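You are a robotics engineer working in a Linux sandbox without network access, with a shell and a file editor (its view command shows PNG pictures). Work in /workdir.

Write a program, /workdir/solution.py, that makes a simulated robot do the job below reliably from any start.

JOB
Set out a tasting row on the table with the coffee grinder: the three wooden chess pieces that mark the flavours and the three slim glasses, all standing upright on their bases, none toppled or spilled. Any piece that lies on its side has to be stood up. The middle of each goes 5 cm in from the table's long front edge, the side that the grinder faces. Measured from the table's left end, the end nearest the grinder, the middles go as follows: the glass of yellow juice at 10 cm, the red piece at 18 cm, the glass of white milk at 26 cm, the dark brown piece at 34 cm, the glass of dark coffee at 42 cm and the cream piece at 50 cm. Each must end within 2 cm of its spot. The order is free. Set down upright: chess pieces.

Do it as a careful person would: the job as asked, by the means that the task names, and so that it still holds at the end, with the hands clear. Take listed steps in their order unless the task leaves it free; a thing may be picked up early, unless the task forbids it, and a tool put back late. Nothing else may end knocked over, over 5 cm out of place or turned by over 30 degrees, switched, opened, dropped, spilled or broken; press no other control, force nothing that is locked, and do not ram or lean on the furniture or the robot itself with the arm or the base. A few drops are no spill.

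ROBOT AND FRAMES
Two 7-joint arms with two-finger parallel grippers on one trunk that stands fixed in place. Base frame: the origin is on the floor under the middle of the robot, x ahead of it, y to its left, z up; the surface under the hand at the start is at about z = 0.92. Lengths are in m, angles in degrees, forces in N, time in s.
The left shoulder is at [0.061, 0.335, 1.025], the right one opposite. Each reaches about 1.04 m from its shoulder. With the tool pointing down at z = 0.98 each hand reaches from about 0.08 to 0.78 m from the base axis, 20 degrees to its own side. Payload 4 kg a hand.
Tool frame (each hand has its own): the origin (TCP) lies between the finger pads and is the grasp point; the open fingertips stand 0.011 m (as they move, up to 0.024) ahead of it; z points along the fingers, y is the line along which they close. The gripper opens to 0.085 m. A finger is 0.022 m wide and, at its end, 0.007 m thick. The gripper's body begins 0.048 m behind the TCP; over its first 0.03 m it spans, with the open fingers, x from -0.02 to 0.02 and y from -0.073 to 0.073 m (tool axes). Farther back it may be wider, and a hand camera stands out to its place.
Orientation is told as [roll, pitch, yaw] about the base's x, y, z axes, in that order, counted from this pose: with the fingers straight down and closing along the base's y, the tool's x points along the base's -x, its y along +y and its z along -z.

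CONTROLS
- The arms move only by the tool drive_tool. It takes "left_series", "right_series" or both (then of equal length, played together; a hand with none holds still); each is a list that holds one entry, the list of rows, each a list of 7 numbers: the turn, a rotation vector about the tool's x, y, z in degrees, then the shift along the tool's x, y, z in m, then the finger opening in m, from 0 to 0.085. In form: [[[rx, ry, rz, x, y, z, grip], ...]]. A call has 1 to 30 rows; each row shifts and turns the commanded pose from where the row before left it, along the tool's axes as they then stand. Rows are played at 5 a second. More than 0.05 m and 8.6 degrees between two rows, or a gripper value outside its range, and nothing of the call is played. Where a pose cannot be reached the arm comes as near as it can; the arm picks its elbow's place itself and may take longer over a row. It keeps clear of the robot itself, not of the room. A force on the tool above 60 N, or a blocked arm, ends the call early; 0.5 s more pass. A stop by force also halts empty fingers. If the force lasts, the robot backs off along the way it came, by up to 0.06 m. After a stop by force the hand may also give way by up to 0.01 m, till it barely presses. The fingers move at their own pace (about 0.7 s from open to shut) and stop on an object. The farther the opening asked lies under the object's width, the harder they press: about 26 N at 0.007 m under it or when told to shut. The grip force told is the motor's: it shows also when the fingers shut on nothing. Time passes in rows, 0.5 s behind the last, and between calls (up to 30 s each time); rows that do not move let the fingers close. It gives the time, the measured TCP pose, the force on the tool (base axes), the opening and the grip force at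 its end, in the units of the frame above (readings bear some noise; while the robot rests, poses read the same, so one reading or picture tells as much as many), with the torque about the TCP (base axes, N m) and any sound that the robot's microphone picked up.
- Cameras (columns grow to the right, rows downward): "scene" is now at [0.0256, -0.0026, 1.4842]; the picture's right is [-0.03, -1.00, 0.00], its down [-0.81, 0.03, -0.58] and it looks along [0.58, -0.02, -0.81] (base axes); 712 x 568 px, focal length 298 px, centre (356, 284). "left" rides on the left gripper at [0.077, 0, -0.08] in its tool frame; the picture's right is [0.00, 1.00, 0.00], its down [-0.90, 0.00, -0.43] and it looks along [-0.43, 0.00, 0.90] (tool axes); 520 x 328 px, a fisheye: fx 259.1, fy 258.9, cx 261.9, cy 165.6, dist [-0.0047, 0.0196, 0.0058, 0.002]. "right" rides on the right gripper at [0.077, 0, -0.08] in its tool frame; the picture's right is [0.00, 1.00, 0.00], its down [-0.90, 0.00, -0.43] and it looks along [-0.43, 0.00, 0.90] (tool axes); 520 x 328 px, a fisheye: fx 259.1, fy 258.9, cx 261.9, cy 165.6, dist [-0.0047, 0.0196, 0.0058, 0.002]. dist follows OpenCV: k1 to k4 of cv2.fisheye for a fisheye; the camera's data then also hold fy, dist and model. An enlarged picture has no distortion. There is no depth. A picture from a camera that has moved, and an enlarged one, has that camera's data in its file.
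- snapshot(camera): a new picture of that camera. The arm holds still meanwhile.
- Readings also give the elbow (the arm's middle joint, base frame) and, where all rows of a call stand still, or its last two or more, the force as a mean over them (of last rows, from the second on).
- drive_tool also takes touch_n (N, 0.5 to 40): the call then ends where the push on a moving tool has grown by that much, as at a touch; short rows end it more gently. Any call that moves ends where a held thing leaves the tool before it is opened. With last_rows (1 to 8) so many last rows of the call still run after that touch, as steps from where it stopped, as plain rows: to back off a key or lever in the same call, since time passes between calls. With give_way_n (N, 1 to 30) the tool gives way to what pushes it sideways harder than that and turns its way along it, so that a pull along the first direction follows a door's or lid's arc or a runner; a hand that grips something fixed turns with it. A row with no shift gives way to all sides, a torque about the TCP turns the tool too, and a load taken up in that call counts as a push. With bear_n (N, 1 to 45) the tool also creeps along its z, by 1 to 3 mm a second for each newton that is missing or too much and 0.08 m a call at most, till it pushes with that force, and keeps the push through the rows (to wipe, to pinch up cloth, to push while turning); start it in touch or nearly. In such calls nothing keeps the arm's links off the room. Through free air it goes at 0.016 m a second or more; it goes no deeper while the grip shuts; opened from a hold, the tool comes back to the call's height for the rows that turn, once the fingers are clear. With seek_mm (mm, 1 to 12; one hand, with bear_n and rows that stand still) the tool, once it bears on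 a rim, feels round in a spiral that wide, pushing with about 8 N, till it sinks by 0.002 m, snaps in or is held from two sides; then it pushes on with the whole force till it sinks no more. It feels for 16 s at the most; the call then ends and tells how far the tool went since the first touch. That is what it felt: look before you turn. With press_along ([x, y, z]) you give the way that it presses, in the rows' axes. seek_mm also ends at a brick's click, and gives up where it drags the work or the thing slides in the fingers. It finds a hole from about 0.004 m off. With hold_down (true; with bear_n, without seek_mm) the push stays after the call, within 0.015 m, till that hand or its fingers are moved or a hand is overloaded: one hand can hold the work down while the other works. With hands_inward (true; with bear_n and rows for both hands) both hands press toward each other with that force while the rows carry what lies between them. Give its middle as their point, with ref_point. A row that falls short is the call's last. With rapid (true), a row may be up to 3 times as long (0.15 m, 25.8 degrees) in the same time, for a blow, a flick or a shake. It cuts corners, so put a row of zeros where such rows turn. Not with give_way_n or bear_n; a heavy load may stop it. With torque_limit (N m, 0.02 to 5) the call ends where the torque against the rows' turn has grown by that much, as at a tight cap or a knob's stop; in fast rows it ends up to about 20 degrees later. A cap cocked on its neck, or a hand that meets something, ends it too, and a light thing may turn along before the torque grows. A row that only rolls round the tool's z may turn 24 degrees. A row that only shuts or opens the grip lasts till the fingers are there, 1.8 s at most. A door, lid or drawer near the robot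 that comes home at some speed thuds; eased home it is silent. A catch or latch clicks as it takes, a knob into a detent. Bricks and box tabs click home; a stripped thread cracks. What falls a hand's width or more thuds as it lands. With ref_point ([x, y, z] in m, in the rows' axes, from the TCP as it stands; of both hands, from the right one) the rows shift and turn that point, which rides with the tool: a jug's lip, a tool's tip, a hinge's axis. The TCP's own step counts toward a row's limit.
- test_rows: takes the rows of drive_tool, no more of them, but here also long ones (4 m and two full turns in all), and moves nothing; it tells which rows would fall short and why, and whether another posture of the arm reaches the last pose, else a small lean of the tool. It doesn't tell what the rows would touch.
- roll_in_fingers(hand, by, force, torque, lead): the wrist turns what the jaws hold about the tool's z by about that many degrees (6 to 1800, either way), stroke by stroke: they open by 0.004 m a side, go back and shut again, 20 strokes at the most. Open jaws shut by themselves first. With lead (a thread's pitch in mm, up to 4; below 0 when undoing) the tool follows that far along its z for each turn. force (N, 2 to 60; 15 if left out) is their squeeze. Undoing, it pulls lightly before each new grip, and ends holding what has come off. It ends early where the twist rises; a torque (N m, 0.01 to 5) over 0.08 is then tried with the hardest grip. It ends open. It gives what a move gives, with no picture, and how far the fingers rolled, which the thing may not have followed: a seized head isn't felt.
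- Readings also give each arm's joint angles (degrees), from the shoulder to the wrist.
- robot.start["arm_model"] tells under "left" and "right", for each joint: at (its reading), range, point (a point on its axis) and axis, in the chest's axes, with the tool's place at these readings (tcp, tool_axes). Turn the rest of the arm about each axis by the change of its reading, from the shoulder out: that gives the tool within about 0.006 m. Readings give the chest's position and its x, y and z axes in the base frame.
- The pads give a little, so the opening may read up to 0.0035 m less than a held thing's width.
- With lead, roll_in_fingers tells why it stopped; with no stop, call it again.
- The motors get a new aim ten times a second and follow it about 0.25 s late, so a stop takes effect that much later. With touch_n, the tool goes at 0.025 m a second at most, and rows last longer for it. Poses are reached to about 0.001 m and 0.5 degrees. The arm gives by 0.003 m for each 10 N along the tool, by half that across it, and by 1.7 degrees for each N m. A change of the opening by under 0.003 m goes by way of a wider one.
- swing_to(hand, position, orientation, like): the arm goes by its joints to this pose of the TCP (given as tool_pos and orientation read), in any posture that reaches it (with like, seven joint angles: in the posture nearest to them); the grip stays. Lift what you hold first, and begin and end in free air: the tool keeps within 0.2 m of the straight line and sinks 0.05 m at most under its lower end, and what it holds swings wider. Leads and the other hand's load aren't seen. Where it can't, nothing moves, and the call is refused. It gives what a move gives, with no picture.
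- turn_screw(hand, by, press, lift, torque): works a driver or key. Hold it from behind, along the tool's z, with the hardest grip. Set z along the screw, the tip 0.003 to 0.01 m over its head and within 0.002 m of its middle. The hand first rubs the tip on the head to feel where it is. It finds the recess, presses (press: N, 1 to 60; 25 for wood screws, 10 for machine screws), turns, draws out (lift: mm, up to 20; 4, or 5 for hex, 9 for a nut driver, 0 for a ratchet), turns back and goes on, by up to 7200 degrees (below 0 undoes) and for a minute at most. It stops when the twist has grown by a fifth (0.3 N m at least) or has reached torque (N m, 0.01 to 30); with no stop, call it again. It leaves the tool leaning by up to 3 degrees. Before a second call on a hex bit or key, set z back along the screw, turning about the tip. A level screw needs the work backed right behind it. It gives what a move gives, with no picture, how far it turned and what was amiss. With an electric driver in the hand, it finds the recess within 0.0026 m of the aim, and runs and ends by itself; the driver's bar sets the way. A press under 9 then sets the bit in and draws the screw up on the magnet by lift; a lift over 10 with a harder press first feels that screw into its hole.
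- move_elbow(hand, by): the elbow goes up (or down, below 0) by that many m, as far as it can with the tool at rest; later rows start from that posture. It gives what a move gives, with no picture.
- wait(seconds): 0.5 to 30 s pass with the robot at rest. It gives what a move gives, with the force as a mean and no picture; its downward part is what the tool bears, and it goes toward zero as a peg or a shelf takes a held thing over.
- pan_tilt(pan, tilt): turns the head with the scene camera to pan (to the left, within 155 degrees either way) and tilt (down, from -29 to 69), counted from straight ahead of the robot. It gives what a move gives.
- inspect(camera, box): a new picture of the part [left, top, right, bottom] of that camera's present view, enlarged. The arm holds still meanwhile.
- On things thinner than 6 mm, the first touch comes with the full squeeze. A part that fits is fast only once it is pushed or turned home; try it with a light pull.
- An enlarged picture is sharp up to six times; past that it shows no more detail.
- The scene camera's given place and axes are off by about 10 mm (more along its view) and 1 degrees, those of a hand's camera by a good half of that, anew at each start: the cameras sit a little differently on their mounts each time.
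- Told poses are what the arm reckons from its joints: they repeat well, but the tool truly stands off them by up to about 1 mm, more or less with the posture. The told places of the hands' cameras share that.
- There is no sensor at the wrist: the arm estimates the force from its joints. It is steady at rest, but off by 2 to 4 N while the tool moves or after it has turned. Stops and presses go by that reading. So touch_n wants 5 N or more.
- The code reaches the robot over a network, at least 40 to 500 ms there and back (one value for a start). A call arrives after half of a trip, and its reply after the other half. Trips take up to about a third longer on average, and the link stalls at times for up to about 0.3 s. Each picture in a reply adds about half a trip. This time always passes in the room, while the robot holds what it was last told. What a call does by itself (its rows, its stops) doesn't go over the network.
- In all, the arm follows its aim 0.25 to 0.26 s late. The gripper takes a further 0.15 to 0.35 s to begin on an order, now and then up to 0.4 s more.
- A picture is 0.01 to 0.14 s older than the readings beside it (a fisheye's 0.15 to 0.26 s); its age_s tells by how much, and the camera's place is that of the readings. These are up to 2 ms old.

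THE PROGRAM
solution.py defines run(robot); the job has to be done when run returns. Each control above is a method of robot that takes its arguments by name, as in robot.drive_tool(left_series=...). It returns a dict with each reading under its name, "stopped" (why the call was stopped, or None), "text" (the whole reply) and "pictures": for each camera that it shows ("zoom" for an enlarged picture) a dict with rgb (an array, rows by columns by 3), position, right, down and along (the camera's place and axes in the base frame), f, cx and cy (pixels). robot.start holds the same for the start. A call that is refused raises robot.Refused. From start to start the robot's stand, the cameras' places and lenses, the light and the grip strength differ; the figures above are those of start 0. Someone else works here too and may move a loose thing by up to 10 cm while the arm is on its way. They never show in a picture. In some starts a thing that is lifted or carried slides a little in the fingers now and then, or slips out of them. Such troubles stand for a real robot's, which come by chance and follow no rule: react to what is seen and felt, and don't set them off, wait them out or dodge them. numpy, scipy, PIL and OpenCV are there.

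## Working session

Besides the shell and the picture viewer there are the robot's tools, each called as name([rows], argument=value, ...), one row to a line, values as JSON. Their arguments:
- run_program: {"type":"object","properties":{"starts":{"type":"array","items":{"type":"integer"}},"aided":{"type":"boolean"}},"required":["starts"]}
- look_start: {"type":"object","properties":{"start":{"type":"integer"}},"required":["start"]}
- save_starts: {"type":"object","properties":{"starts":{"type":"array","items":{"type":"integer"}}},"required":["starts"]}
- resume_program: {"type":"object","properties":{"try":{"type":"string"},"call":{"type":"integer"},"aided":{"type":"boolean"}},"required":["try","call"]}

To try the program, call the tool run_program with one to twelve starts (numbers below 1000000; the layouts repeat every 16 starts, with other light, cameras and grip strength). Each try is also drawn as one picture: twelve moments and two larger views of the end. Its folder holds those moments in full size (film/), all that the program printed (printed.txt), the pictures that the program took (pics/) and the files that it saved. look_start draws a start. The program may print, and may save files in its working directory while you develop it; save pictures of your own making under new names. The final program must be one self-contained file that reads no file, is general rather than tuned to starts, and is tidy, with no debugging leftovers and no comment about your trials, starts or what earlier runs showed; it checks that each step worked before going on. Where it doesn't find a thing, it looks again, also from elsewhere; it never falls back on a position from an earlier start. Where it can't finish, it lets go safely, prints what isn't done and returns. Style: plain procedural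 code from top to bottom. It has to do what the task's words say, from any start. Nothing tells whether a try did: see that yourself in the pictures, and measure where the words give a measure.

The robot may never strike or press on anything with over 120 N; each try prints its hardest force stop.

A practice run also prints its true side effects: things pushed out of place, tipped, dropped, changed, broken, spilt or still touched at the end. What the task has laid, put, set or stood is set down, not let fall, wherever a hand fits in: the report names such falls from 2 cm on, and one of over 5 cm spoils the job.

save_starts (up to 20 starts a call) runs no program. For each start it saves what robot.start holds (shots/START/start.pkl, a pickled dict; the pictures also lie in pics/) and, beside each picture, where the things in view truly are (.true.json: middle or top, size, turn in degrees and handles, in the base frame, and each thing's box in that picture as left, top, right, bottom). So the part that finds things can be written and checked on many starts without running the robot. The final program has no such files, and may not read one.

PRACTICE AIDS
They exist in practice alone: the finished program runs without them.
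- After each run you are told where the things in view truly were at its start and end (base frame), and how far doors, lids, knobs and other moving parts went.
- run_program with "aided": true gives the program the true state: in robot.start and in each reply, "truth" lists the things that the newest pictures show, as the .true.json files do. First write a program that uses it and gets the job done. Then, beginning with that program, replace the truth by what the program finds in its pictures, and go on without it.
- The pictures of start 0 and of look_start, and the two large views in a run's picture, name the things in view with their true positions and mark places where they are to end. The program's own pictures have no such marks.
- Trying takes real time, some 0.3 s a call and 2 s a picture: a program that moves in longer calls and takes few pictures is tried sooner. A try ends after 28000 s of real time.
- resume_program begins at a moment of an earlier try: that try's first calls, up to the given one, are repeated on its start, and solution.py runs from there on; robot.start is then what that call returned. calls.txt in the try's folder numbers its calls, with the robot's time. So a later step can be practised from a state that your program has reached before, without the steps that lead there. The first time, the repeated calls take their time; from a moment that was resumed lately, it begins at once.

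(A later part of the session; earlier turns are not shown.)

```bash
cd /workdir/runs/002_start0; ls . pics film; cat calls.txt | cut -c1-200; cut -c1-420 printed.txt | grep -v -e moment -e chest -e finger_f -e 'head pan' | head -40
```

```text
.:
calls.txt
film
film.png
log.pkl
pics
printed.txt
solution.py

film:
00_0s.png
01_0s.png
02_6s.png
03_6s.png
04_8s.png
05_8s.png
06_13s.png
07_13s.png
08_19s.png
09_19s.png
10_20s.png
11_20s.png

pics:
000_left.json
000_left.png
000_right.json
000_right.png
000_scene.json
000_scene.png
007_scene.json
007_scene.png
008_zoom.json
008_zoom.png
009_zoom.json
009_zoom.png
013_right.json
013_right.png
014_zoom.json
014_zoom.png
017_right.json
017_right.png
018_zoom.json
018_zoom.png
022_left.json
022_left.png
023_zoom.json
023_zoom.png
1 0.1 s test_rows
2 3.2 s drive_tool
3 3.4 s test_rows
4 6.3 s drive_tool
5 7.5 s pan_tilt
6 7.6 s snapshot
7 7.8 s inspect
8 8.0 s inspect
9 8.1 s test_rows
10 13.0 s drive_tool
11 13.1 s snapshot
12 13.2 s inspect
13 13.4 s test_rows
14 15.4 s drive_tool
15 15.6 s snapshot
16 15.7 s inspect
17 15.8 s test_rows
18 19.4 s drive_tool
19 19.5 s snapshot
20 19.6 s inspect
{'stopped': None, 'text': 'every row is in reach', 'every row is in reach': '', 'truth': [{'name': 'chess queen', 'centre': [0.627, 0.292, 0.928], 'size': [0.022, 0.022, 0.054], 'yaw': -110.0, 'tilt': 95, 'foot_top_z': [0.913, 0.944]}, {'name': 'machine table', 'top': [0.53, 0.05, 0.92], 'size': [0.76, 0.22], 'yaw': -90.0}, {'name': 'chess bishop', 'centre': [0.558, -0.366, 0.931], 'size': [0.022, 0.022, 0.05], 'yaw'
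## go left [0.3, 0.6, 1.2] [0, 0, 30] []
t: 3.2
left_tool_pos: [0.2994, 0.6003, 1.2002]
left_orientation: [0.0, 0.0, 30.0]
left_wrist_force: [1.4, 2.2, -0.4]
left_grip_width: 0.0853
left_joint angles: [73.4, -26.8, 83.2, 71.8, 28.3, 109.3, 169.0]
left_elbow: [0.018, 0.5099, 1.4031]
right_tool_pos: [0.372, -0.0555, 1.165]
right_orientation: [0.0, 0.0, 0.0]
right_wrist_force: [-0.1, 0.3, 2.3]
right_grip_width: 0.0853
right_joint angles: [41.7, 14.3, 0.8, 68.1, -0.2, 97.7, 139.0]
right_elbow: [0.141, -0.2649, 1.4331]
left joints allow a turn about the tool's z of: [20.0, -360.0]
{'stopped': None, 'text': 'every row is in reach', 'every row is in reach': '', 'truth': [{'name': 'chess queen', 'centre': [0.627, 0.292, 0.928], 'size': [0.022, 0.022, 0.054], 'yaw': -110.0, 'tilt': 95, 'foot_top_z': [0.913, 0.944]}, {'name': 'machine table', 'top': [0.53, 0.05, 0.92], 'size': [0.76, 0.22], 'yaw': -90.0}, {'name': 'chess bishop', 'centre': [0.558, -0.366, 0.931], 'size': [0.022, 0.022, 0.05], 'yaw'
## go right [0.25, -0.45, 1.2] [0, 0, -30] []
t: 6.3
left_tool_pos: [0.2993, 0.6003, 1.2001]
left_orientation: [0.0, 0.0, 30.1]
left_wrist_force: [1.9, 2.5, -1.3]
left_grip_width: 0.0853
left_joint angles: [73.3, -26.8, 83.1, 71.8, 28.3, 109.2, 169.0]
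left_elbow: [0.018, 0.509, 1.4032]
right_tool_pos: [0.2493, -0.4501, 1.2001]
right_orientation: [0.1, -0.2, -30.1]
right_wrist_force: [0.4, -1.5, 1.0]
right_grip_width: 0.0853
right_joint angles: [17.5, -16.0, 32.8, 88.9, 8.8, 104.2, 166.4]
right_elbow: [-0.045, -0.3699, 1.4299]
right joints allow a turn about the tool's z of: [360.0, -50.0]
## pan []
t: 7.5
left_tool_pos: [0.2992, 0.6004, 1.2002]
left_orientation: [0.0, 0.0, 30.1]
left_wrist_force: [1.3, 1.8, -1.2]
left_grip_width: 0.0853
left_joint angles: [73.3, -26.8, 83.1, 71.8, 28.3, 109.2, 169.0]
left_elbow: [0.018, 0.509, 1.4032]
```

View /workdir/runs/002_start0/film.png

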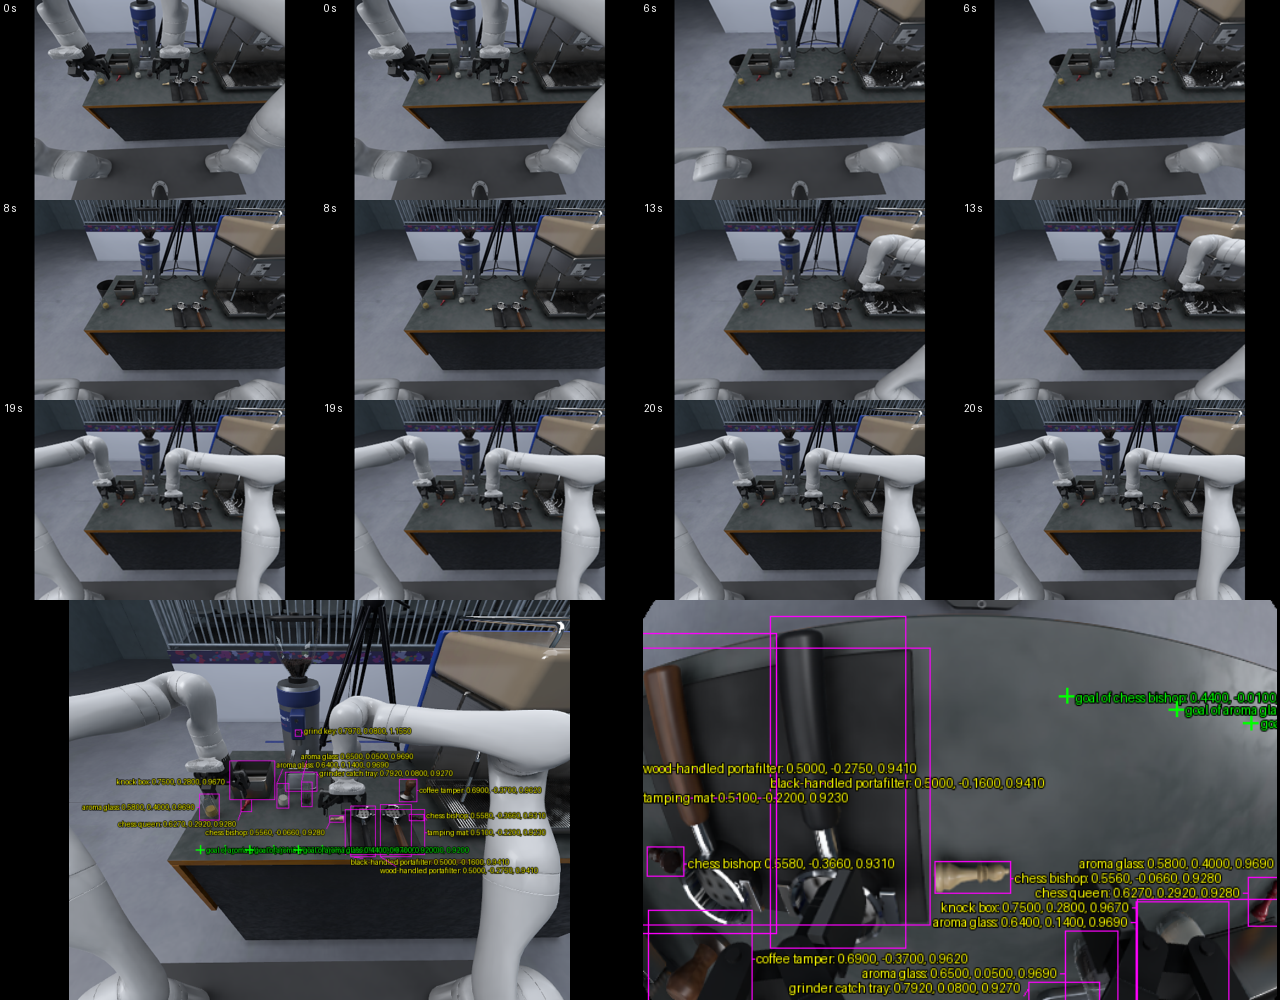

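```bash
cd /workdir; cat > dev/mont.py <<'EOF'
import sys
from PIL import Image, ImageDraw
def mont(out,cols,w,files):
    ims=[Image.open(f).convert('RGB') for f in files]
    ims=[i.resize((w,int(i.height*w/i.width)),Image.LANCZOS) for i in ims]
    h=max(i.height for i in ims); rows=-(-len(ims)//cols)
    W=Image.new('RGB',(w*cols,h*rows))
    for k,i in enumerate(ims):
        ImageDraw.Draw(i).text((3,3),files[k].split('/')[-1],fill=(255,255,0))
        W.paste(i,((k%cols)*w,(k//cols)*h))
    W.save(out)
if __name__=='__main__': mont(sys.argv[1],int(sys.argv[2]),int(sys.argv[3]),sys.argv[4:])
EOF
P=runs/002_start0/pics; cat $P/008_zoom.json $P/014_zoom.json; python3 -c "
from PIL import Image
import glob
for f in sorted(glob.glob('$P/*zoom.png')): print(f,Image.open(f).size)"
python3 dev/mont.py dev/a.png 2 760 $P/008_zoom.png $P/009_zoom.png;  python3 dev/mont.py dev/b.png 3 520 $P/013_right.png $P/017_right.png $P/022_left.png $P/014_zoom.png $P/018_zoom.png $P/023_zoom.png
```

```text
{"position": [0.0388, 0.0, 1.5031], "right": [0.0, -1.0, 0.0], "down": [-0.6695, 0.0, -0.7428], "along": [0.7428, 0.0, -0.6695], "f": 883.1, "cx": 670.5, "cy": 281.0, "age_s": 0.034}{"position": [0.3932, -0.3293, 1.1587], "right": [0.0014, 1.0, 0.0047], "down": [0.9027, -0.0033, 0.4302], "along": [0.4302, 0.0036, -0.9027], "f": 746.1, "cx": 369.7, "cy": 94.7, "age_s": 0.216}runs/002_start0/pics/008_zoom.png (712, 568)
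runs/002_start0/pics/009_zoom.png (712, 568)
runs/002_start0/pics/014_zoom.png (520, 520)
runs/002_start0/pics/018_zoom.png (520, 520)
runs/002_start0/pics/023_zoom.png (520, 520)
```

View /workdir/dev/a.png

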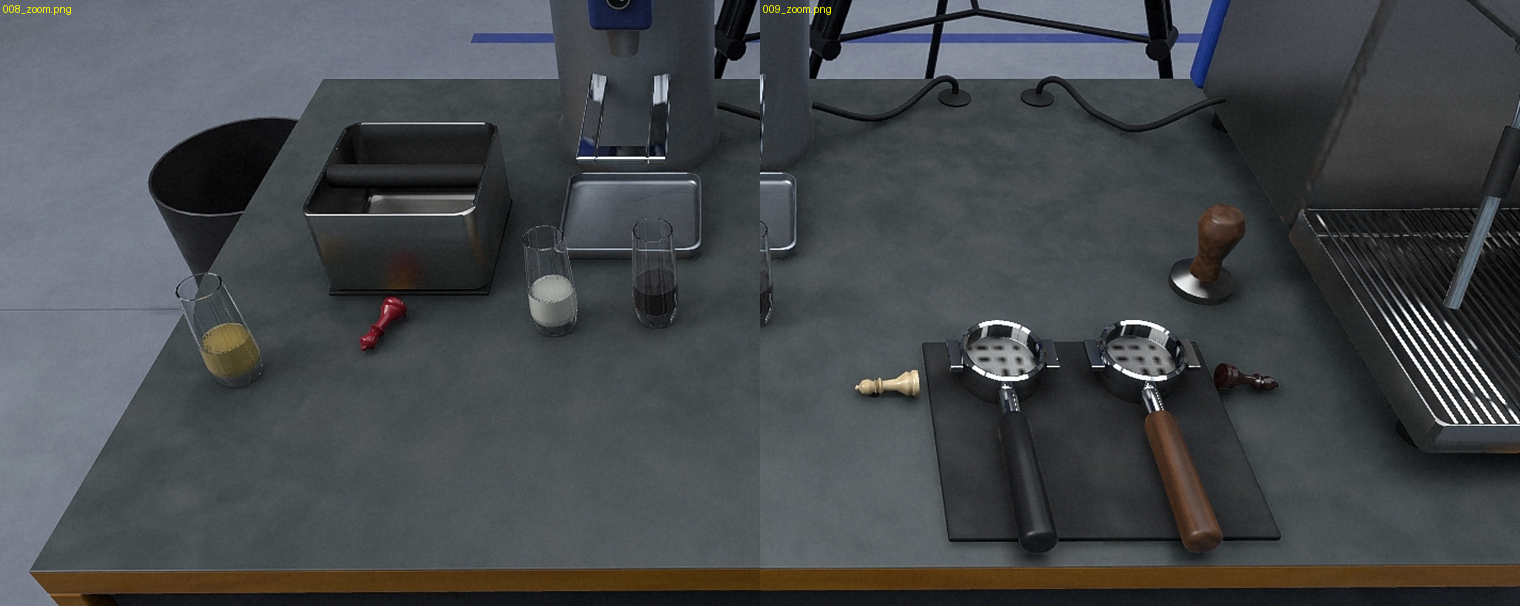

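View /workdir/dev/b.png

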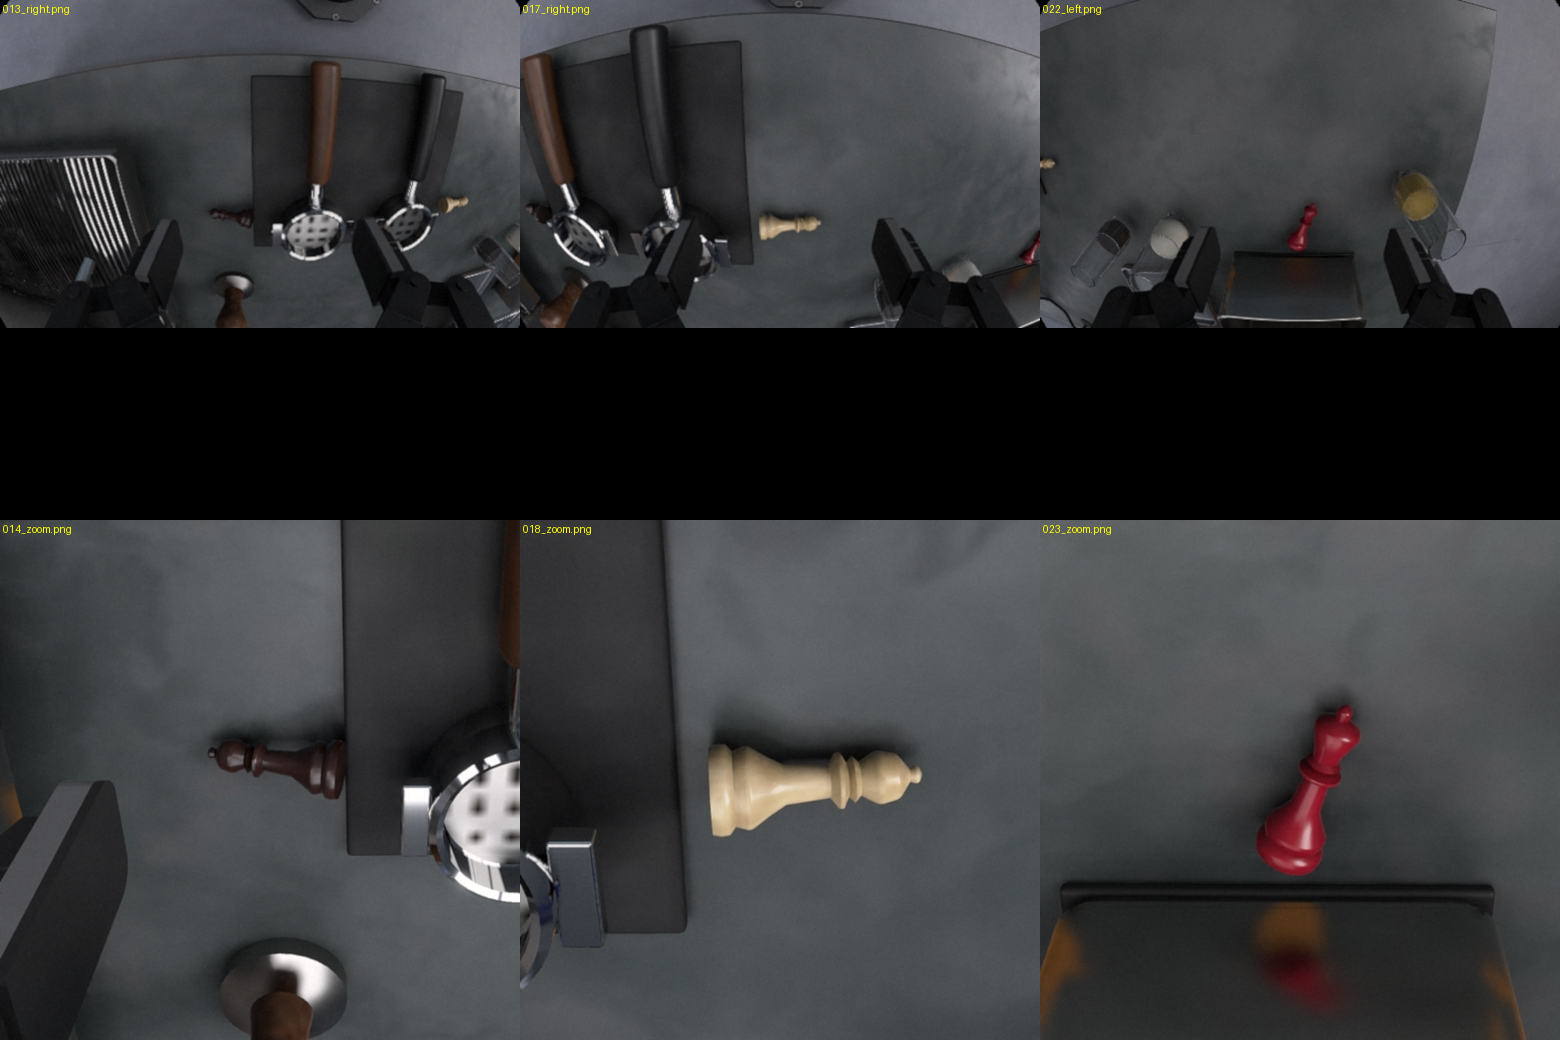

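```bash
cd /workdir; cat > dev/kin.py <<'EOF'
import numpy as np, pickle
from scipy.spatial.transform import Rotation as Rot
from scipy.optimize import least_squares
M=pickle.load(open('/workdir/shots/0/start.pkl','rb'))['arm_model']
CH=np.array([0,0,1.0248])
def fk(h,q):
    m=M[h];R=np.eye(3);t=np.zeros(3);pts=[]
    for i in range(7):
        p=np.array(m['point'][i]);a=np.array(m['axis'][i]);a/=np.linalg.norm(a)
        pts.append(R@p+t+CH)
        Ri=Rot.from_rotvec(a*np.radians(q[i]-m['at'][i])).as_matrix()
        t=t+R@(p-Ri@p);R=R@Ri
    return R@np.array(m['tcp'])+t+CH,R@np.array(m['tool_axes']).T,np.array(pts)
def att(hd,pt):
    return Rot.from_euler('ZY',[hd,-pt],degrees=True).as_matrix()@np.diag([1.,-1,-1])
def ik(h,p,R,q0,elbow=None):
    lo,hi=np.array(M[h]['range']).T
    def f(q):
        a,B,pts=fk(h,q)
        r=[*(100*(a-p)),*(30*Rot.from_matrix(B.T@R).as_rotvec()),*(1e-4*(q-q0))]
        if elbow is not None: r+=list(0.5*(pts[3]-elbow))
        return r
    s=least_squares(f,np.clip(q0,lo+1,hi-1),bounds=(lo,hi));return s.x,np.linalg.norm(s.fun[:6])
if __name__=='__main__':
    np.set_printoptions(precision=3,suppress=True)
    print(fk('right',[175.4, -41.9, 113.3, 74.4, 37.9, 87.0, 122.4])[:2])
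    for h,s in(('left',1),('right',-1)):
      for p,hd,pt in [((0.33,0.33*s,1.13),0,0),((0.33,0.45*s,1.13),0,0),((0.3,0.55*s,1.13),0,0),((0.27,0.58*s,1.13),20*s,0),((0.45,0.2*s,1.15),0,25)]:
        q,e=ik(h,np.array(p),att(hd,pt),np.array([-60,25,60,90,-20,90,0.]),np.array([0.1,0.58*s,1.35]))
        print(h,p,q.round(0),e,fk(h,q)[2][3])
EOF
python3 dev/kin.py
```

```text
(array([ 0.499, -0.07 ,  1.019]), array([[-1.   , -0.003, -0.001],
       [-0.003,  1.   , -0.002],
       [ 0.001, -0.002, -1.   ]]))
left (0.33, 0.33, 1.13) [104. -35.  56.  98.  29. 102. -47.] 0.00013963947331086044 [0.126 0.559 1.371]
left (0.33, 0.45, 1.13) [ 90. -41.  58.  95.  35. 107. -29.] 0.00012026792257713346 [0.07  0.601 1.347]
left (0.3, 0.55, 1.13) [ -97.   43. -116.   88.   41.  109.  -11.] 0.00033371870855975134 [0.01  0.611 1.334]
left (0.27, 0.58, 1.13) [-103.   45. -117.   88.   42.  110.  -25.] 0.0004382251885441642 [-0.022  0.611  1.327]
left (0.45, 0.2, 1.15) [125. -27.  64.  97.  46.  82. -62.] 0.000486296209437127 [0.173 0.477 1.403]
right (0.33, -0.33, 1.13) [104. -35.  56.  98.  29. 102. -47.] 0.00013995630820616328 [ 0.126 -0.559  1.371]
right (0.33, -0.45, 1.13) [ 90. -41.  58.  95.  35. 107. -29.] 0.00011995759125101493 [ 0.07  -0.601  1.347]
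right (0.3, -0.55, 1.13) [ -97.   43. -116.   88.   41.  109.  -11.] 0.0003334511055152365 [ 0.01  -0.611  1.334]
right (0.27, -0.58, 1.13) [-103.   45. -117.   88.   42.  110.  -25.] 0.00043795376083009726 [-0.022 -0.611  1.327]
right (0.45, -0.2, 1.15) [125. -27.  64.  97.  46.  82. -62.] 0.0004865887416056935 [ 0.173 -0.477  1.403]
```

```bash
cd /workdir; cat > solution.py <<'EOF'
import numpy as np, pickle
from scipy.spatial.transform import Rotation as Rot
R0=np.diag([-1.,1,-1]); UP=np.array([0,0,1.]); TZ=0.92
np.set_printoptions(precision=4,suppress=True,linewidth=200)
def ori2R(o): return Rot.from_euler('xyz',o,degrees=True).as_matrix()@R0
def R2ori(R): return Rot.from_matrix(R@R0.T).as_euler('xyz',degrees=True).tolist()
def att(hd,pt): return Rot.from_euler('ZY',[hd,-pt],degrees=True).as_matrix()@np.diag([1.,-1,-1])
def run(robot):
    S=dict(robot.start); T={}
    th=robot.start['truth']
    tab=[t for t in th if t['name']=='machine table'][0]['top']; C=np.array([tab[0]-0.14,tab[1]+0.44,TZ])
    def truth(r):
        th=r.get('truth',[]); b=[t for t in th if t['name']=='chess bishop']; g=[t for t in th if t['name']=='aroma glass']
        new={t['name']:t for t in th if 'centre' in t and t not in b and t not in g}
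        if 'chess queen' in new: new['red']=new.pop('chess queen')
        if len(b)==2: new['dark'],new['cream']=b
        if len(g)==3: new['juice'],new['milk'],new['coffee']=g
        for l,ns in((b,['dark','cream']),(g,['juice','milk','coffee'])):
            if len(l)!=len(ns) and all(n in T for n in ns):
                for t in l: new[min(ns,key=lambda n:np.linalg.norm(np.array(T[n]['centre'])-t['centre']))]=t
        for n,t in new.items():
            k=lambda t:(t['centre'],t.get('yaw'),t.get('tilt'))
            if n in T and k(T[n])!=k(t): print('      *',n,*k(t))
            T[n]=t
    def up(r,tag,h):
        S.update(r)
        extra=[l for l in r['text'].split('\n') if not l.startswith(('t:','left_','right_','chest','head','left joints','right joints'))]
        print(f"{r['t']:6.1f} {tag} {h}",S[h+'_tool_pos'],S[h+'_orientation'],'F',S[h+'_wrist_force'],'g',S[h+'_grip_width'],S[h+'_finger_force'],'q',np.round(S[h+'_joint angles']).astype(int),r['stopped'],extra); truth(r); return r
    def pose(h): return np.array(S[h+'_tool_pos']),ori2R(S[h+'_orientation'])
    def go(tag,h,way,g,step=0.03,turn=7,**kw):
        p,R=pose(h); rows=[]
        for p2,R2 in way:
            rv=Rot.from_matrix(R.T@R2).as_rotvec(); n=int(max(1,np.ceil(np.linalg.norm(p2-p)/step),np.ceil(np.degrees(np.linalg.norm(rv))/turn)))
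            for i in range(n):
                rows.append([float(v) for v in [*np.degrees(rv/n),*(R.T@(p2-p)/n),g]]); R=R@Rot.from_rotvec(rv/n).as_matrix()
            p=p2
        for i in range(0,len(rows),30):
            r=up(robot.drive_tool(**{h+'_series':[rows[i:i+30]]},**kw),tag,h)
            if r['stopped']: break
        return r
    def grip(h,g): return up(robot.drive_tool(**{h+'_series':[[[0,0,0,0,0,0,g]]]}),'grip',h)
    def home(h):
        s=1 if h=='left' else -1
        up(robot.swing_to(hand=h,position=[0.3,0.5*s,1.15],orientation=R2ori(att(0,0)),like=[-90,41,-122,95,35,107,-29]),'home',h)
    def hp(h):
        R=pose(h)[1]; hd=np.degrees(np.arctan2(R[0,1],-R[1,1])); return hd,np.degrees(np.arctan2(R[2,0],-R[2,2]))
    def sweep(h,p2,hd,pt,ref=np.zeros(3)):
        p,R=pose(h); p=p+R@ref; h0,p0=hp(h); n=int(max(abs(hd-h0),abs(pt-p0))/5)+1; out=[]
        for t in np.arange(1,n+1)/n:
            R=att(h0+t*(hd-h0),p0+t*(pt-p0)); out.append((p+t*(p2-p)-R@ref,R))
        return out
    def back(h):
        s=1 if h=='left' else -1
        p,R=pose(h); go('up',h,[(np.array([*p[:2],1.1]),R)],0.06)
        go('back',h,sweep(h,np.array([0.3,0.5*s,1.15]),0,0),0.06); home(h)
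    home('left');home('right'); up(robot.pan_tilt(pan=0,tilt=45),'pan','left'); truth(robot.snapshot(camera='scene'))
    spot={n:C+[0.05,-0.10-0.08*i,0] for i,n in enumerate(['juice','red','milk','dark','coffee','cream'])}
    wrap=lambda a:(a+180)%360-180
    def pick(h,n,exp,pt,flip=False):
        for k in range(3):
            t=T[n]; hd=wrap(t['yaw']-90)
            if abs(wrap(hd-exp))>90: hd=wrap(hd+180)
            e=np.radians(90-t['tilt']); a=np.array([np.cos(e)*np.cos(np.radians(hd)),np.cos(e)*np.sin(np.radians(hd)),np.sin(e)])
            foot=np.array(t['centre'])-a*t['size'][2]/2
            g=foot+a*0.031
            if flip: hd=wrap(hd+180)
            R=att(hd,pt); z=TZ+0.002+0.024*abs(R[2,2])+0.011*abs(R[2,0])
            p=g-R[:,2]*(z-g[2])/abs(R[2,2])
            if k==0: go('over',h,sweep(h,p+UP*0.13,hd,pt),0.045)
            go('near',h,sweep(h,p+UP*0.05,hd,pt),0.045); truth(robot.inspect(camera=h,box=[160,120,360,320]))
            if np.linalg.norm(np.array(T[n]['centre'])-t['centre'])<0.002: break
        go('down',h,[(p,R)],0.045,touch_n=8); grip(h,0.0); truth(robot.inspect(camera=h,box=[160,120,360,320]))
        p,R=pose(h); return R.T@(foot-p),R.T@a
    def stand(h,n,f,a,hd):
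        pt=np.degrees(np.arctan2(a[0],-a[2])); print('pitch',pt,f,a)
        p,R=pose(h); go('lift',h,[(p+UP*0.02,R)],0,step=0.01)
        go('carry',h,sweep(h,spot[n]+UP*0.015,hd,pt,f),0,step=0.02); truth(robot.inspect(camera=h,box=[160,120,360,320])); truth(robot.snapshot(camera='scene'))
        p,R=pose(h); go('set',h,[(p-UP*0.02,R)],0,step=0.002,touch_n=5); grip(h,0.04)
        p,R=pose(h); go('off',h,[(p-R[:,2]*0.03+UP*0.02,R)],0.04); back(h)
    f,a=pick('left','red',160,-20); stand('left','red',f,a,45)
    f,a=pick('right','dark',-88,0,True); h='right'
    p,R=pose(h); go('lift',h,[(p+UP*0.045,R)],0,step=0.01)
    go('carry',h,sweep(h,C+[0.08,-0.8,0.07],90,0),0,step=0.02)
    go('carry',h,sweep(h,C+[0.08,-0.42,0.07],170,0),0,step=0.02); truth(robot.inspect(camera=h,box=[160,120,360,320]))
    p,R=pose(h); go('set',h,[(p-UP*0.05,R)],0,step=0.003,touch_n=5); grip(h,0.045); back(h)
    f,a=pick('right','dark',-10,-20); stand('right','dark',f,a,20)
    f,a=pick('right','cream',90,-20); stand('right','cream',f,a,-5)
    for n,h in (('juice','left'),('milk','left'),('coffee','right')):
        hd={'juice':0,'milk':-20,'coffee':30}[n]; R=att(hd,20)
        for k in range(3):
            t=T[n]; p=np.array([*t['centre'][:2],TZ+0.066])
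            go('over',h,sweep(h,p-R[:,2]*0.09,hd,20),0.075); truth(robot.inspect(camera=h,box=[160,120,360,320]))
            if np.linalg.norm(np.array(T[n]['centre'])-t['centre'])<0.002: break
        go('down',h,[(p,R)],0.075,step=0.015); grip(h,0.0); truth(robot.inspect(camera=h,box=[160,120,360,320]))
        go('lift',h,[(p+UP*0.012,R)],0,step=0.006)
        go('carry',h,[(spot[n]+UP*0.078,R)],0,step=0.012)
        p,R=pose(h); go('set',h,[(p-UP*0.017,R)],0,step=0.002,touch_n=5); grip(h,0.065)
        p,R=pose(h); go('off',h,[(p-R[:,2]*0.08,R)],0.065); back(h)
    truth(robot.snapshot(camera='scene'))
EOF
```

```text
(no output)
```

run_program(starts=[0], aided=true)

```text
start 0: the program crashed; ended at 176 s after 72 calls; force stops 0; side effects: none; picture: runs/003_start0/film.png
truly, at the start (base frame, m): chess queen middle [0.627, 0.292, 0.928], turned -110.0 degrees; machine table top [0.53, 0.05, 0.92], turned -90.0 degrees; chess bishop middle [0.558, -0.366, 0.931], turned 2.0 degrees; chess bishop middle [0.556, -0.066, 0.928], turned -180.0 degrees; aroma glass middle [0.58, 0.4, 0.969], turned -90.0 degrees; aroma glass middle [0.64, 0.14, 0.969], turned -90.0 degrees; aroma glass middle [0.65, 0.05, 0.969], turned -90.0 degrees; black-handled portafilter middle [0.5, -0.16, 0.941], turned -90.0 degrees; tamping mat middle [0.51, -0.22, 0.923], turned -90.0 degrees; wood-handled portafilter middle [0.5, -0.275, 0.941], turned -90.0 degrees; grinder power switch middle [0.776, 0.08, 1.208], turned to 50.0 degrees (shut 0.0, open 50.0); knock box middle [0.75, 0.28, 0.967], turned -90.0 degrees; grind key middle [0.797, 0.08, 1.155], slid to -0.0 (shut 0.0, open 0.002)
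truly, at the end (base frame, m): chess queen middle [0.44, 0.31, 0.947], turned 156.0 degrees; machine table top [0.53, 0.05, 0.92], turned -90.0 degrees; chess bishop middle [0.441, 0.151, 0.945], turned 87.0 degrees; chess bishop middle [0.439, -0.01, 0.945], turned 104.0 degrees; aroma glass middle [0.58, 0.4, 0.969], turned -90.0 degrees; aroma glass middle [0.64, 0.14, 0.969], turned -90.0 degrees; aroma glass middle [0.65, 0.05, 0.969], turned -90.0 degrees; espresso machine power switch middle [0.497, -0.51, 1.281], turned to 50.0 degrees (shut 0.0, open 50.0); wood-handled portafilter middle [0.5, -0.275, 0.941], turned -90.0 degrees; tamping mat middle [0.51, -0.22, 0.923], turned -90.0 degrees; black-handled portafilter middle [0.5, -0.16, 0.941], turned -90.0 degrees
truly, parts that move: grinder power switch turns from 0 (shut) to 50 (open) degrees: 50 at the start, 50 to 50 on the way, 50 at the end; grind key slides from 0 (shut) to 2 (open) mm: -0 at the start, -0 to -0 on the way, -0 at the end; espresso machine power switch turns from 0 (shut) to 50 (open) degrees: 50 at the start, 50 to 50 on the way, 50 at the end
084, 0.9715] [0.2, 75.1, 175.5] F [1.0, -3.3, -1.1] g 0.0124 25.8 q [ 97  40  23 126 -92 -60  17] None []
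      * cream [0.439, -0.01, 0.958] 104.0 0
 165.2 set right [0.4178, -0.0084, 0.9587] [0.1, 75.1, 175.4] F [0.4, 1.0, 2.1] g 0.0124 26.3 q [ 96  42  23 126 -92 -60  14] stopped in row 9 (right hand): the force on the tool changed by as much as was asked; the commanded pose now lies on the row's line, as far along as the tool got ["stopped in row 9 (right hand): the force on the tool changed by as much as was asked; the commanded pose now lies on the row's line, as far along as the tool got"]
      * cream [0.439, -0.01, 0.945] 104.0 0
 166.6 grip right [0.4178, -0.0084, 0.9587] [0.1, 75.1, 175.5] F [0.7, 1.1, 1.4] g 0.04 0.0 q [ 96  42  23 126 -92 -60  14] None []
 167.6 off right [0.3888, -0.0065, 0.9863] [0.0, 75.0, 175.4] F [0.4, 1.5, 0.4] g 0.04 0.0 q [100  37  21 126 -97 -63  21] None []
 169.1 up right [0.3883, -0.0064, 1.1008] [-0.1, 74.9, 175.3] F [0.6, 1.6, 0.2] g 0.0601 0.1 q [ 102   21   22  120 -102  -70   43] None []
 175.7 back right [0.2975, -0.499, 1.15] [0.0, 0.0, 179.8] F [-0.7, 2.7, 2.3] g 0.0601 0.1 q [  86  -46   51   92 -141 -116  153] None []
Traceback (most recent call last):
  File "solution.py", line 87, in run
    f,a=pick('right','cream',90,-20); stand('right','cream',f,a,-5)
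                                      ~~~~~^^^^^^^^^^^^^^^^^^^^^^^^
  File "solution.py", line 79, in stand
    p,R=pose(h); go('off',h,[(p-R[:,2]*0.03+UP*0.02,R)],0.04); back(h)
                                                               ~~~~^^^
  File "solution.py", line 55, in back
    go('back',h,sweep(h,np.array([0.3,0.5*s,1.15]),0,0),0.06); home(h)
                                                               ~~~~^^^
  File "solution.py", line 44, in home
    up(robot.swing_to(hand=h,position=[0.3,0.5*s,1.15],orientation=R2ori(att(0,0)),like=[-90,41,-122,95,35,107,-29]),'home',h)
       ~~~~~~~~~~~~~~^^^^^^^^^^^^^^^^^^^^^^^^^^^^^^^^^^^^^^^^^^^^^^^^^^^^^^^^^^^^^^^^^^^^^^^^^^^^^^^^^^^^^^^^^^^^^^^
Refused: it found no way there; nothing moved
```

```bash
cd /workdir; sed 's/stopped in row \([0-9]*\) (.* hand): the force on the tool changed.*/TOUCH row \1/; s/None \[\]//; s/, /,/g' runs/003_start0/printed.txt | sed 's/ F \[[^]]*\]//' | cut -c1-220 | head -90; ls runs/003_start0/pics/*.png | xargs -n1 basename | tr '\n' ' '; python3 dev/mont.py dev/a.png 5 310 runs/003_start0/pics/*zoom.png runs/003_start0/pics/0[1-9]*scene.png
```

```text
  10.2 home left [0.3001,0.5,1.1498] [0.0,-0.2,179.9] g 0.0853 0.0 q [ -94   41 -120   89   37  111  -19] 
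  18.9 home right [0.2997,-0.4999,1.15] [-0.2,-0.1,-179.9] g 0.0853 0.0 q [ -94   41 -120   89   37  110  -18] 
  20.1 pan left [0.3001,0.4999,1.1498] [0.0,-0.2,179.9] g 0.0853 0.1 q [ -94   41 -120   89   37  111  -19] 
  26.8 over left [0.5879,0.315,1.0861] [-0.1,-18.2,-34.4] g 0.0453 0.2 q [ -35   26  -48   77   11   68 -155] 
  28.0 over left [0.6171,0.2962,1.08] [0.2,-20.1,-20.1] g 0.0453 0.0 q [ -24   25  -38   78   12   63 -172] 
  29.3 near left [0.6161,0.2957,0.998] [0.0,-20.1,-19.7] g 0.0453 0.1 q [ -16   25  -23   89    5   48 -167] 
  32.1 down left [0.6156,0.2963,0.9481] [0.0,-20.0,-20.1] g 0.0453 0.1 q [ -12   28  -18   94    3   40 -164] 
  33.5 grip left [0.6157,0.2963,0.9482] [0.1,-20.0,-20.1] g 0.0121 25.9 q [ -12   28  -18   94    3   40 -164] 
      * red [0.627,0.292,0.929] -111.0 95
pitch 74.99986144911145 [-0.0305 -0.0002  0.0301] [ 0.9659 -0.0013 -0.2588]
  34.8 lift left [0.616,0.2962,0.9695] [0.1,-20.1,-20.1] g 0.0121 25.4 q [ -12   26  -18   92    3   43 -164] 
      * red [0.628,0.292,0.95] -111.0 95
  40.0 carry left [0.4249,0.2955,0.9715] [-0.1,74.8,-135.1] g 0.0121 26.4 q [  44   38  -18  136   76   87 -175] 
      * red [0.44,0.31,0.961] 156.0 0
  43.0 set left [0.4255,0.2956,0.9578] [-0.1,74.9,-135.0] g 0.0121 25.8 q [  58   39    1  136   76   75 -175] TOUCH row 10
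      * red [0.44,0.31,0.947] 156.0 0
  44.2 grip left [0.4254,0.2956,0.9577] [-0.2,74.9,-135.1] g 0.04 0.0 q [  58   39    1  136   76   75 -175] 
  45.2 off left [0.4048,0.2752,0.9854] [0.0,74.7,-135.2] g 0.04 0.1 q [  62   34   -1  134   70   79 -169] 
  46.6 up left [0.4043,0.2749,1.1008] [0.0,74.5,-134.9] g 0.0601 0.0 q [  62   15   -2  128   66   89 -144] 
  50.2 back left [0.3014,0.5001,1.1498] [0.2,0.0,179.5] g 0.0601 0.1 q [ 80 -40  57  91  35 110 -17] 
  58.9 home left [0.2996,0.4998,1.15] [-0.1,0.3,-179.9] g 0.0601 0.0 q [ -94   41 -121   89   37  111  -20] 
  63.3 over right [0.559,-0.3718,1.0755] [-0.2,0.2,-87.8] g 0.0453 0.0 q [-38  50 -88  65  52 104  61] 
  64.5 near right [0.5579,-0.3723,0.996] [0.2,0.0,-87.9] g 0.0453 0.1 q [-41  54 -86  77  55  94  56] 
  67.2 down right [0.5583,-0.3716,0.9464] [0.1,-0.3,-88.2] g 0.0453 0.1 q [-42  58 -84  83  57  89  53] 
  68.6 grip right [0.5583,-0.3717,0.946] [0.0,-0.2,-88.3] g 0.0124 25.5 q [-42  58 -84  83  57  89  53] 
      * dark [0.559,-0.366,0.932] 4.0 101
  70.4 lift right [0.558,-0.3719,0.9918] [0.1,-0.2,-88.3] g 0.0124 25.5 q [-41  55 -86  78  55  94  55] 
      * dark [0.558,-0.366,0.978] 4.0 101
  72.2 carry right [0.4696,-0.3097,0.9897] [0.0,-0.1,-89.7] g 0.0124 25.8 q [-44  48 -91  95  48  87  40] 
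      * dark [0.47,-0.304,0.976] 3.0 101
  78.8 carry right [0.4708,0.0462,0.9895] [-0.1,-0.2,-15.4] g 0.0121 25.9 q [ 13  60 -87  64  62 100  86] 
      * dark [0.465,0.048,0.975] 77.0 101
  79.9 carry right [0.4711,0.0698,0.9885] [0.0,0.2,-10.4] g 0.0121 26.1 q [ 17  61 -86  59  63 101  91] 
      * dark [0.465,0.071,0.974] 82.0 101
      * dark [0.465,0.071,0.975] 83.0 102
  84.2 set right [0.4715,0.0699,0.9445] [0.0,0.2,-10.5] g 0.0121 26.2 q [ 16  64 -85  65  64  96  89] TOUCH row 17
      * dark [0.466,0.071,0.93] 82.0 99
  85.6 grip right [0.4714,0.07,0.9445] [0.0,0.2,-10.4] g 0.045 0.2 q [ 16  64 -85  65  64  96  89] 
      * dark [0.465,0.072,0.928] 81.0 96
  87.6 up right [0.4705,0.0704,1.1002] [0.0,0.2,-10.4] g 0.0595 0.1 q [ 26  52 -78  39  56 112 103] 
  94.2 back right [0.3219,-0.4336,1.1447] [0.3,0.2,-160.1] g 0.0595 0.1 q [-111   16 -110   91   16   94   22] 
  95.6 back right [0.3015,-0.5006,1.1509] [-0.2,0.4,-179.7] g 0.0595 0.1 q [-117   16 -103   88   16   95   16] 
  98.1 home right [0.3,-0.5,1.15] [0.1,0.2,-179.8] g 0.0595 0.1 q [ -94   41 -121   89   37  110  -19] 
 104.5 over right [0.4732,0.0506,1.0793] [-0.1,-19.6,170.9] g 0.045 0.0 q [ 31  52 -22  24   1 118 -55] None ['right hand out of reach,approached as far as the arm can: row 25 (row 25: joint 6 at its end (1 is at the sho
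 105.7 near right [0.4788,0.0702,0.9991] [0.0,-19.7,170.9] g 0.045 0.1 q [ 30  54 -21  35   1 104 -54] 
 108.5 down right [0.4786,0.0693,0.9482] [0.0,-20.1,171.3] g 0.045 0.1 q [ 29  55 -21  43   1  97 -52] 
 110.1 grip right [0.4783,0.0695,0.9481] [0.0,-20.1,171.3] g 0.0121 26.0 q [ 29  55 -21  43   1  96 -52] 
      * dark [0.465,0.072,0.929] 82.0 95
pitch 75.9000816476505 [-0.03   -0.0006  0.0296] [ 0.9699  0.0052 -0.2436]
 111.4 lift right [0.4786,0.069,0.9689] [0.0,-20.1,171.4] g 0.0121 26.1 q [ 30  54 -21  40   1 100 -53] 
      * dark [0.466,0.072,0.95] 82.0 95
 116.0 carry right [0.42,0.1432,0.9711] [0.2,75.9,-160.0] g 0.0121 26.1 q [  89   41   15  120  115   58 -167] 
      * dark [0.44,0.151,0.957] 87.0 3
      * dark [0.44,0.15,0.957] 87.0 3
 118.8 set right [0.42,0.1426,0.9592] [-0.2,76.0,-160.4] g 0.0121 25.1 q [  88   43   14  120  116   59 -169] TOUCH row 9
      * dark [0.44,0.15,0.946] 87.0 3
 120.0 grip right [0.4199,0.1425,0.959] [-0.1,76.0,-160.4] g 0.04 0.1 q [  88   43   14  120  116   59 -169] 
      * dark [0.441,0.151,0.945] 87.0 0
 121.0 off right [0.3925,0.1322,0.9862] [-0.3,76.0,-160.5] g 0.04 0.0 q [  92   38   13  123  111   60 -164] 
 122.4 up right [0.3923,0.1319,1.1011] [-0.2,75.8,-160.5] g 0.0601 0.1 q [  93   22   14  117  101   56 -140] 
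 129.0 back right [0.3068,-0.4608,1.1439] [-0.2,4.9,-178.9] g 0.0601 0.0 q [ 81 -42  49  97  34 106 -26] 
 130.0 back right [0.3016,-0.4999,1.1466] [-0.5,-0.1,-179.7] g 0.0601 0.1 q [ 78 -38  59  92  33 107 -14] 
 138.7 home right [0.3,-0.5001,1.1498] [-0.1,-0.2,179.9] g 0.0601 0.1 q [ -94   41 -120   89   37  110  -19] 
 143.2 over right [0.5561,-0.052,1.0788] [0.3,-20.1,-90.1] g 0.0453 0.1 q [ 32  52 -28  26  39 118  52] 
 144.4 near right [0.5549,-0.0525,0.9977] [-0.2,-20.0,-90.0] g 0.0453 0.1 q [ 28  51 -29  44  36 104  44] 
 147.2 down right [0.5563,-0.0525,0.9483] [-0.2,-19.9,-90.0] g 0.045 0.0 q [ 27  52 -29  51  36  96  41] 
 148.5 grip right [0.5561,-0.0523,0.9488] [0.2,-19.9,-90.1] g 0.0124 25.7 q [ 27  52 -29  51  36  96  40] 
      * cream [0.556,-0.067,0.928] 178.0 95
      * cream [0.556,-0.067,0.929] 178.0 95
pitch 75.09975827040392 [-0.03   -0.0001  0.0306] [ 0.9664 -0.0008 -0.2571]
 149.9 lift right [0.5564,-0.0521,0.9694] [0.2,-19.9,-90.1] g 0.0124 25.7 q [ 27  51 -29  49  35  99  42] 
      * cream [0.556,-0.067,0.949] 178.0 95
 157.9 carry right [0.4563,-0.03,0.98] [0.4,55.0,-164.6] g 0.0124 25.8 q [107  27  67 134 -24 -14 -12] 
      * cream [0.471,-0.026,0.96] 122.0 20
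 162.3 carry right [0.4174,-0.0084,0.9715] [0.2,75.1,175.5] g 0.0124 25.8 q [ 97  40  23 126 -92 -60  17] 
      * cream [0.439,-0.01,0.958] 104.0 0
 165.2 set right [0.4178,-0.0084,0.9587] [0.1,75.1,175.4] g 0.0124 26.3 q [ 96  42  23 126 -92 -60  14] TOUCH row 9
      * cream [0.439,-0.01,0.945] 104.0 0
 166.6 grip right [0.4178,-0.0084,0.9587] [0.1,75.1,175.5] g 0.04 0.0 q [ 96  42  23 126 -92 -60  14] 
 167.6 off right [0.3888,-0.0065,0.9863] [0.0,75.0,175.4] g 0.04 0.0 q [100  37  21 126 -97 -63  21] 
 169.1 up right [0.3883,-0.0064,1.1008] [-0.1,74.9,175.3] g 0.0601 0.1 q [ 102   21   22  120 -102  -70   43] 
 175.7 back right [0.2975,-0.499,1.15] [0.0,0.0,179.8] g 0.0601 0.1 q [  86  -46   51   92 -141 -116  153] 
Traceback (most recent call last):
  File "solution.py",line 87,in run
    f,a=pick('right','cream',90,-20); stand('right','cream',f,a,-5)
                                      ~~~~~^^^^^^^^^^^^^^^^^^^^^^^^
000_left.png 000_right.png 000_scene.png 006_scene.png 011_zoom.png 015_zoom.png 019_zoom.png 020_scene.png 032_zoom.png 035_zoom.png 042_zoom.png 054_zoom.png 058_zoom.png 062_zoom.png 063_scene.png 076_zoom.png 080_zoom.png 085_zoom.png 086_scene.png 
```

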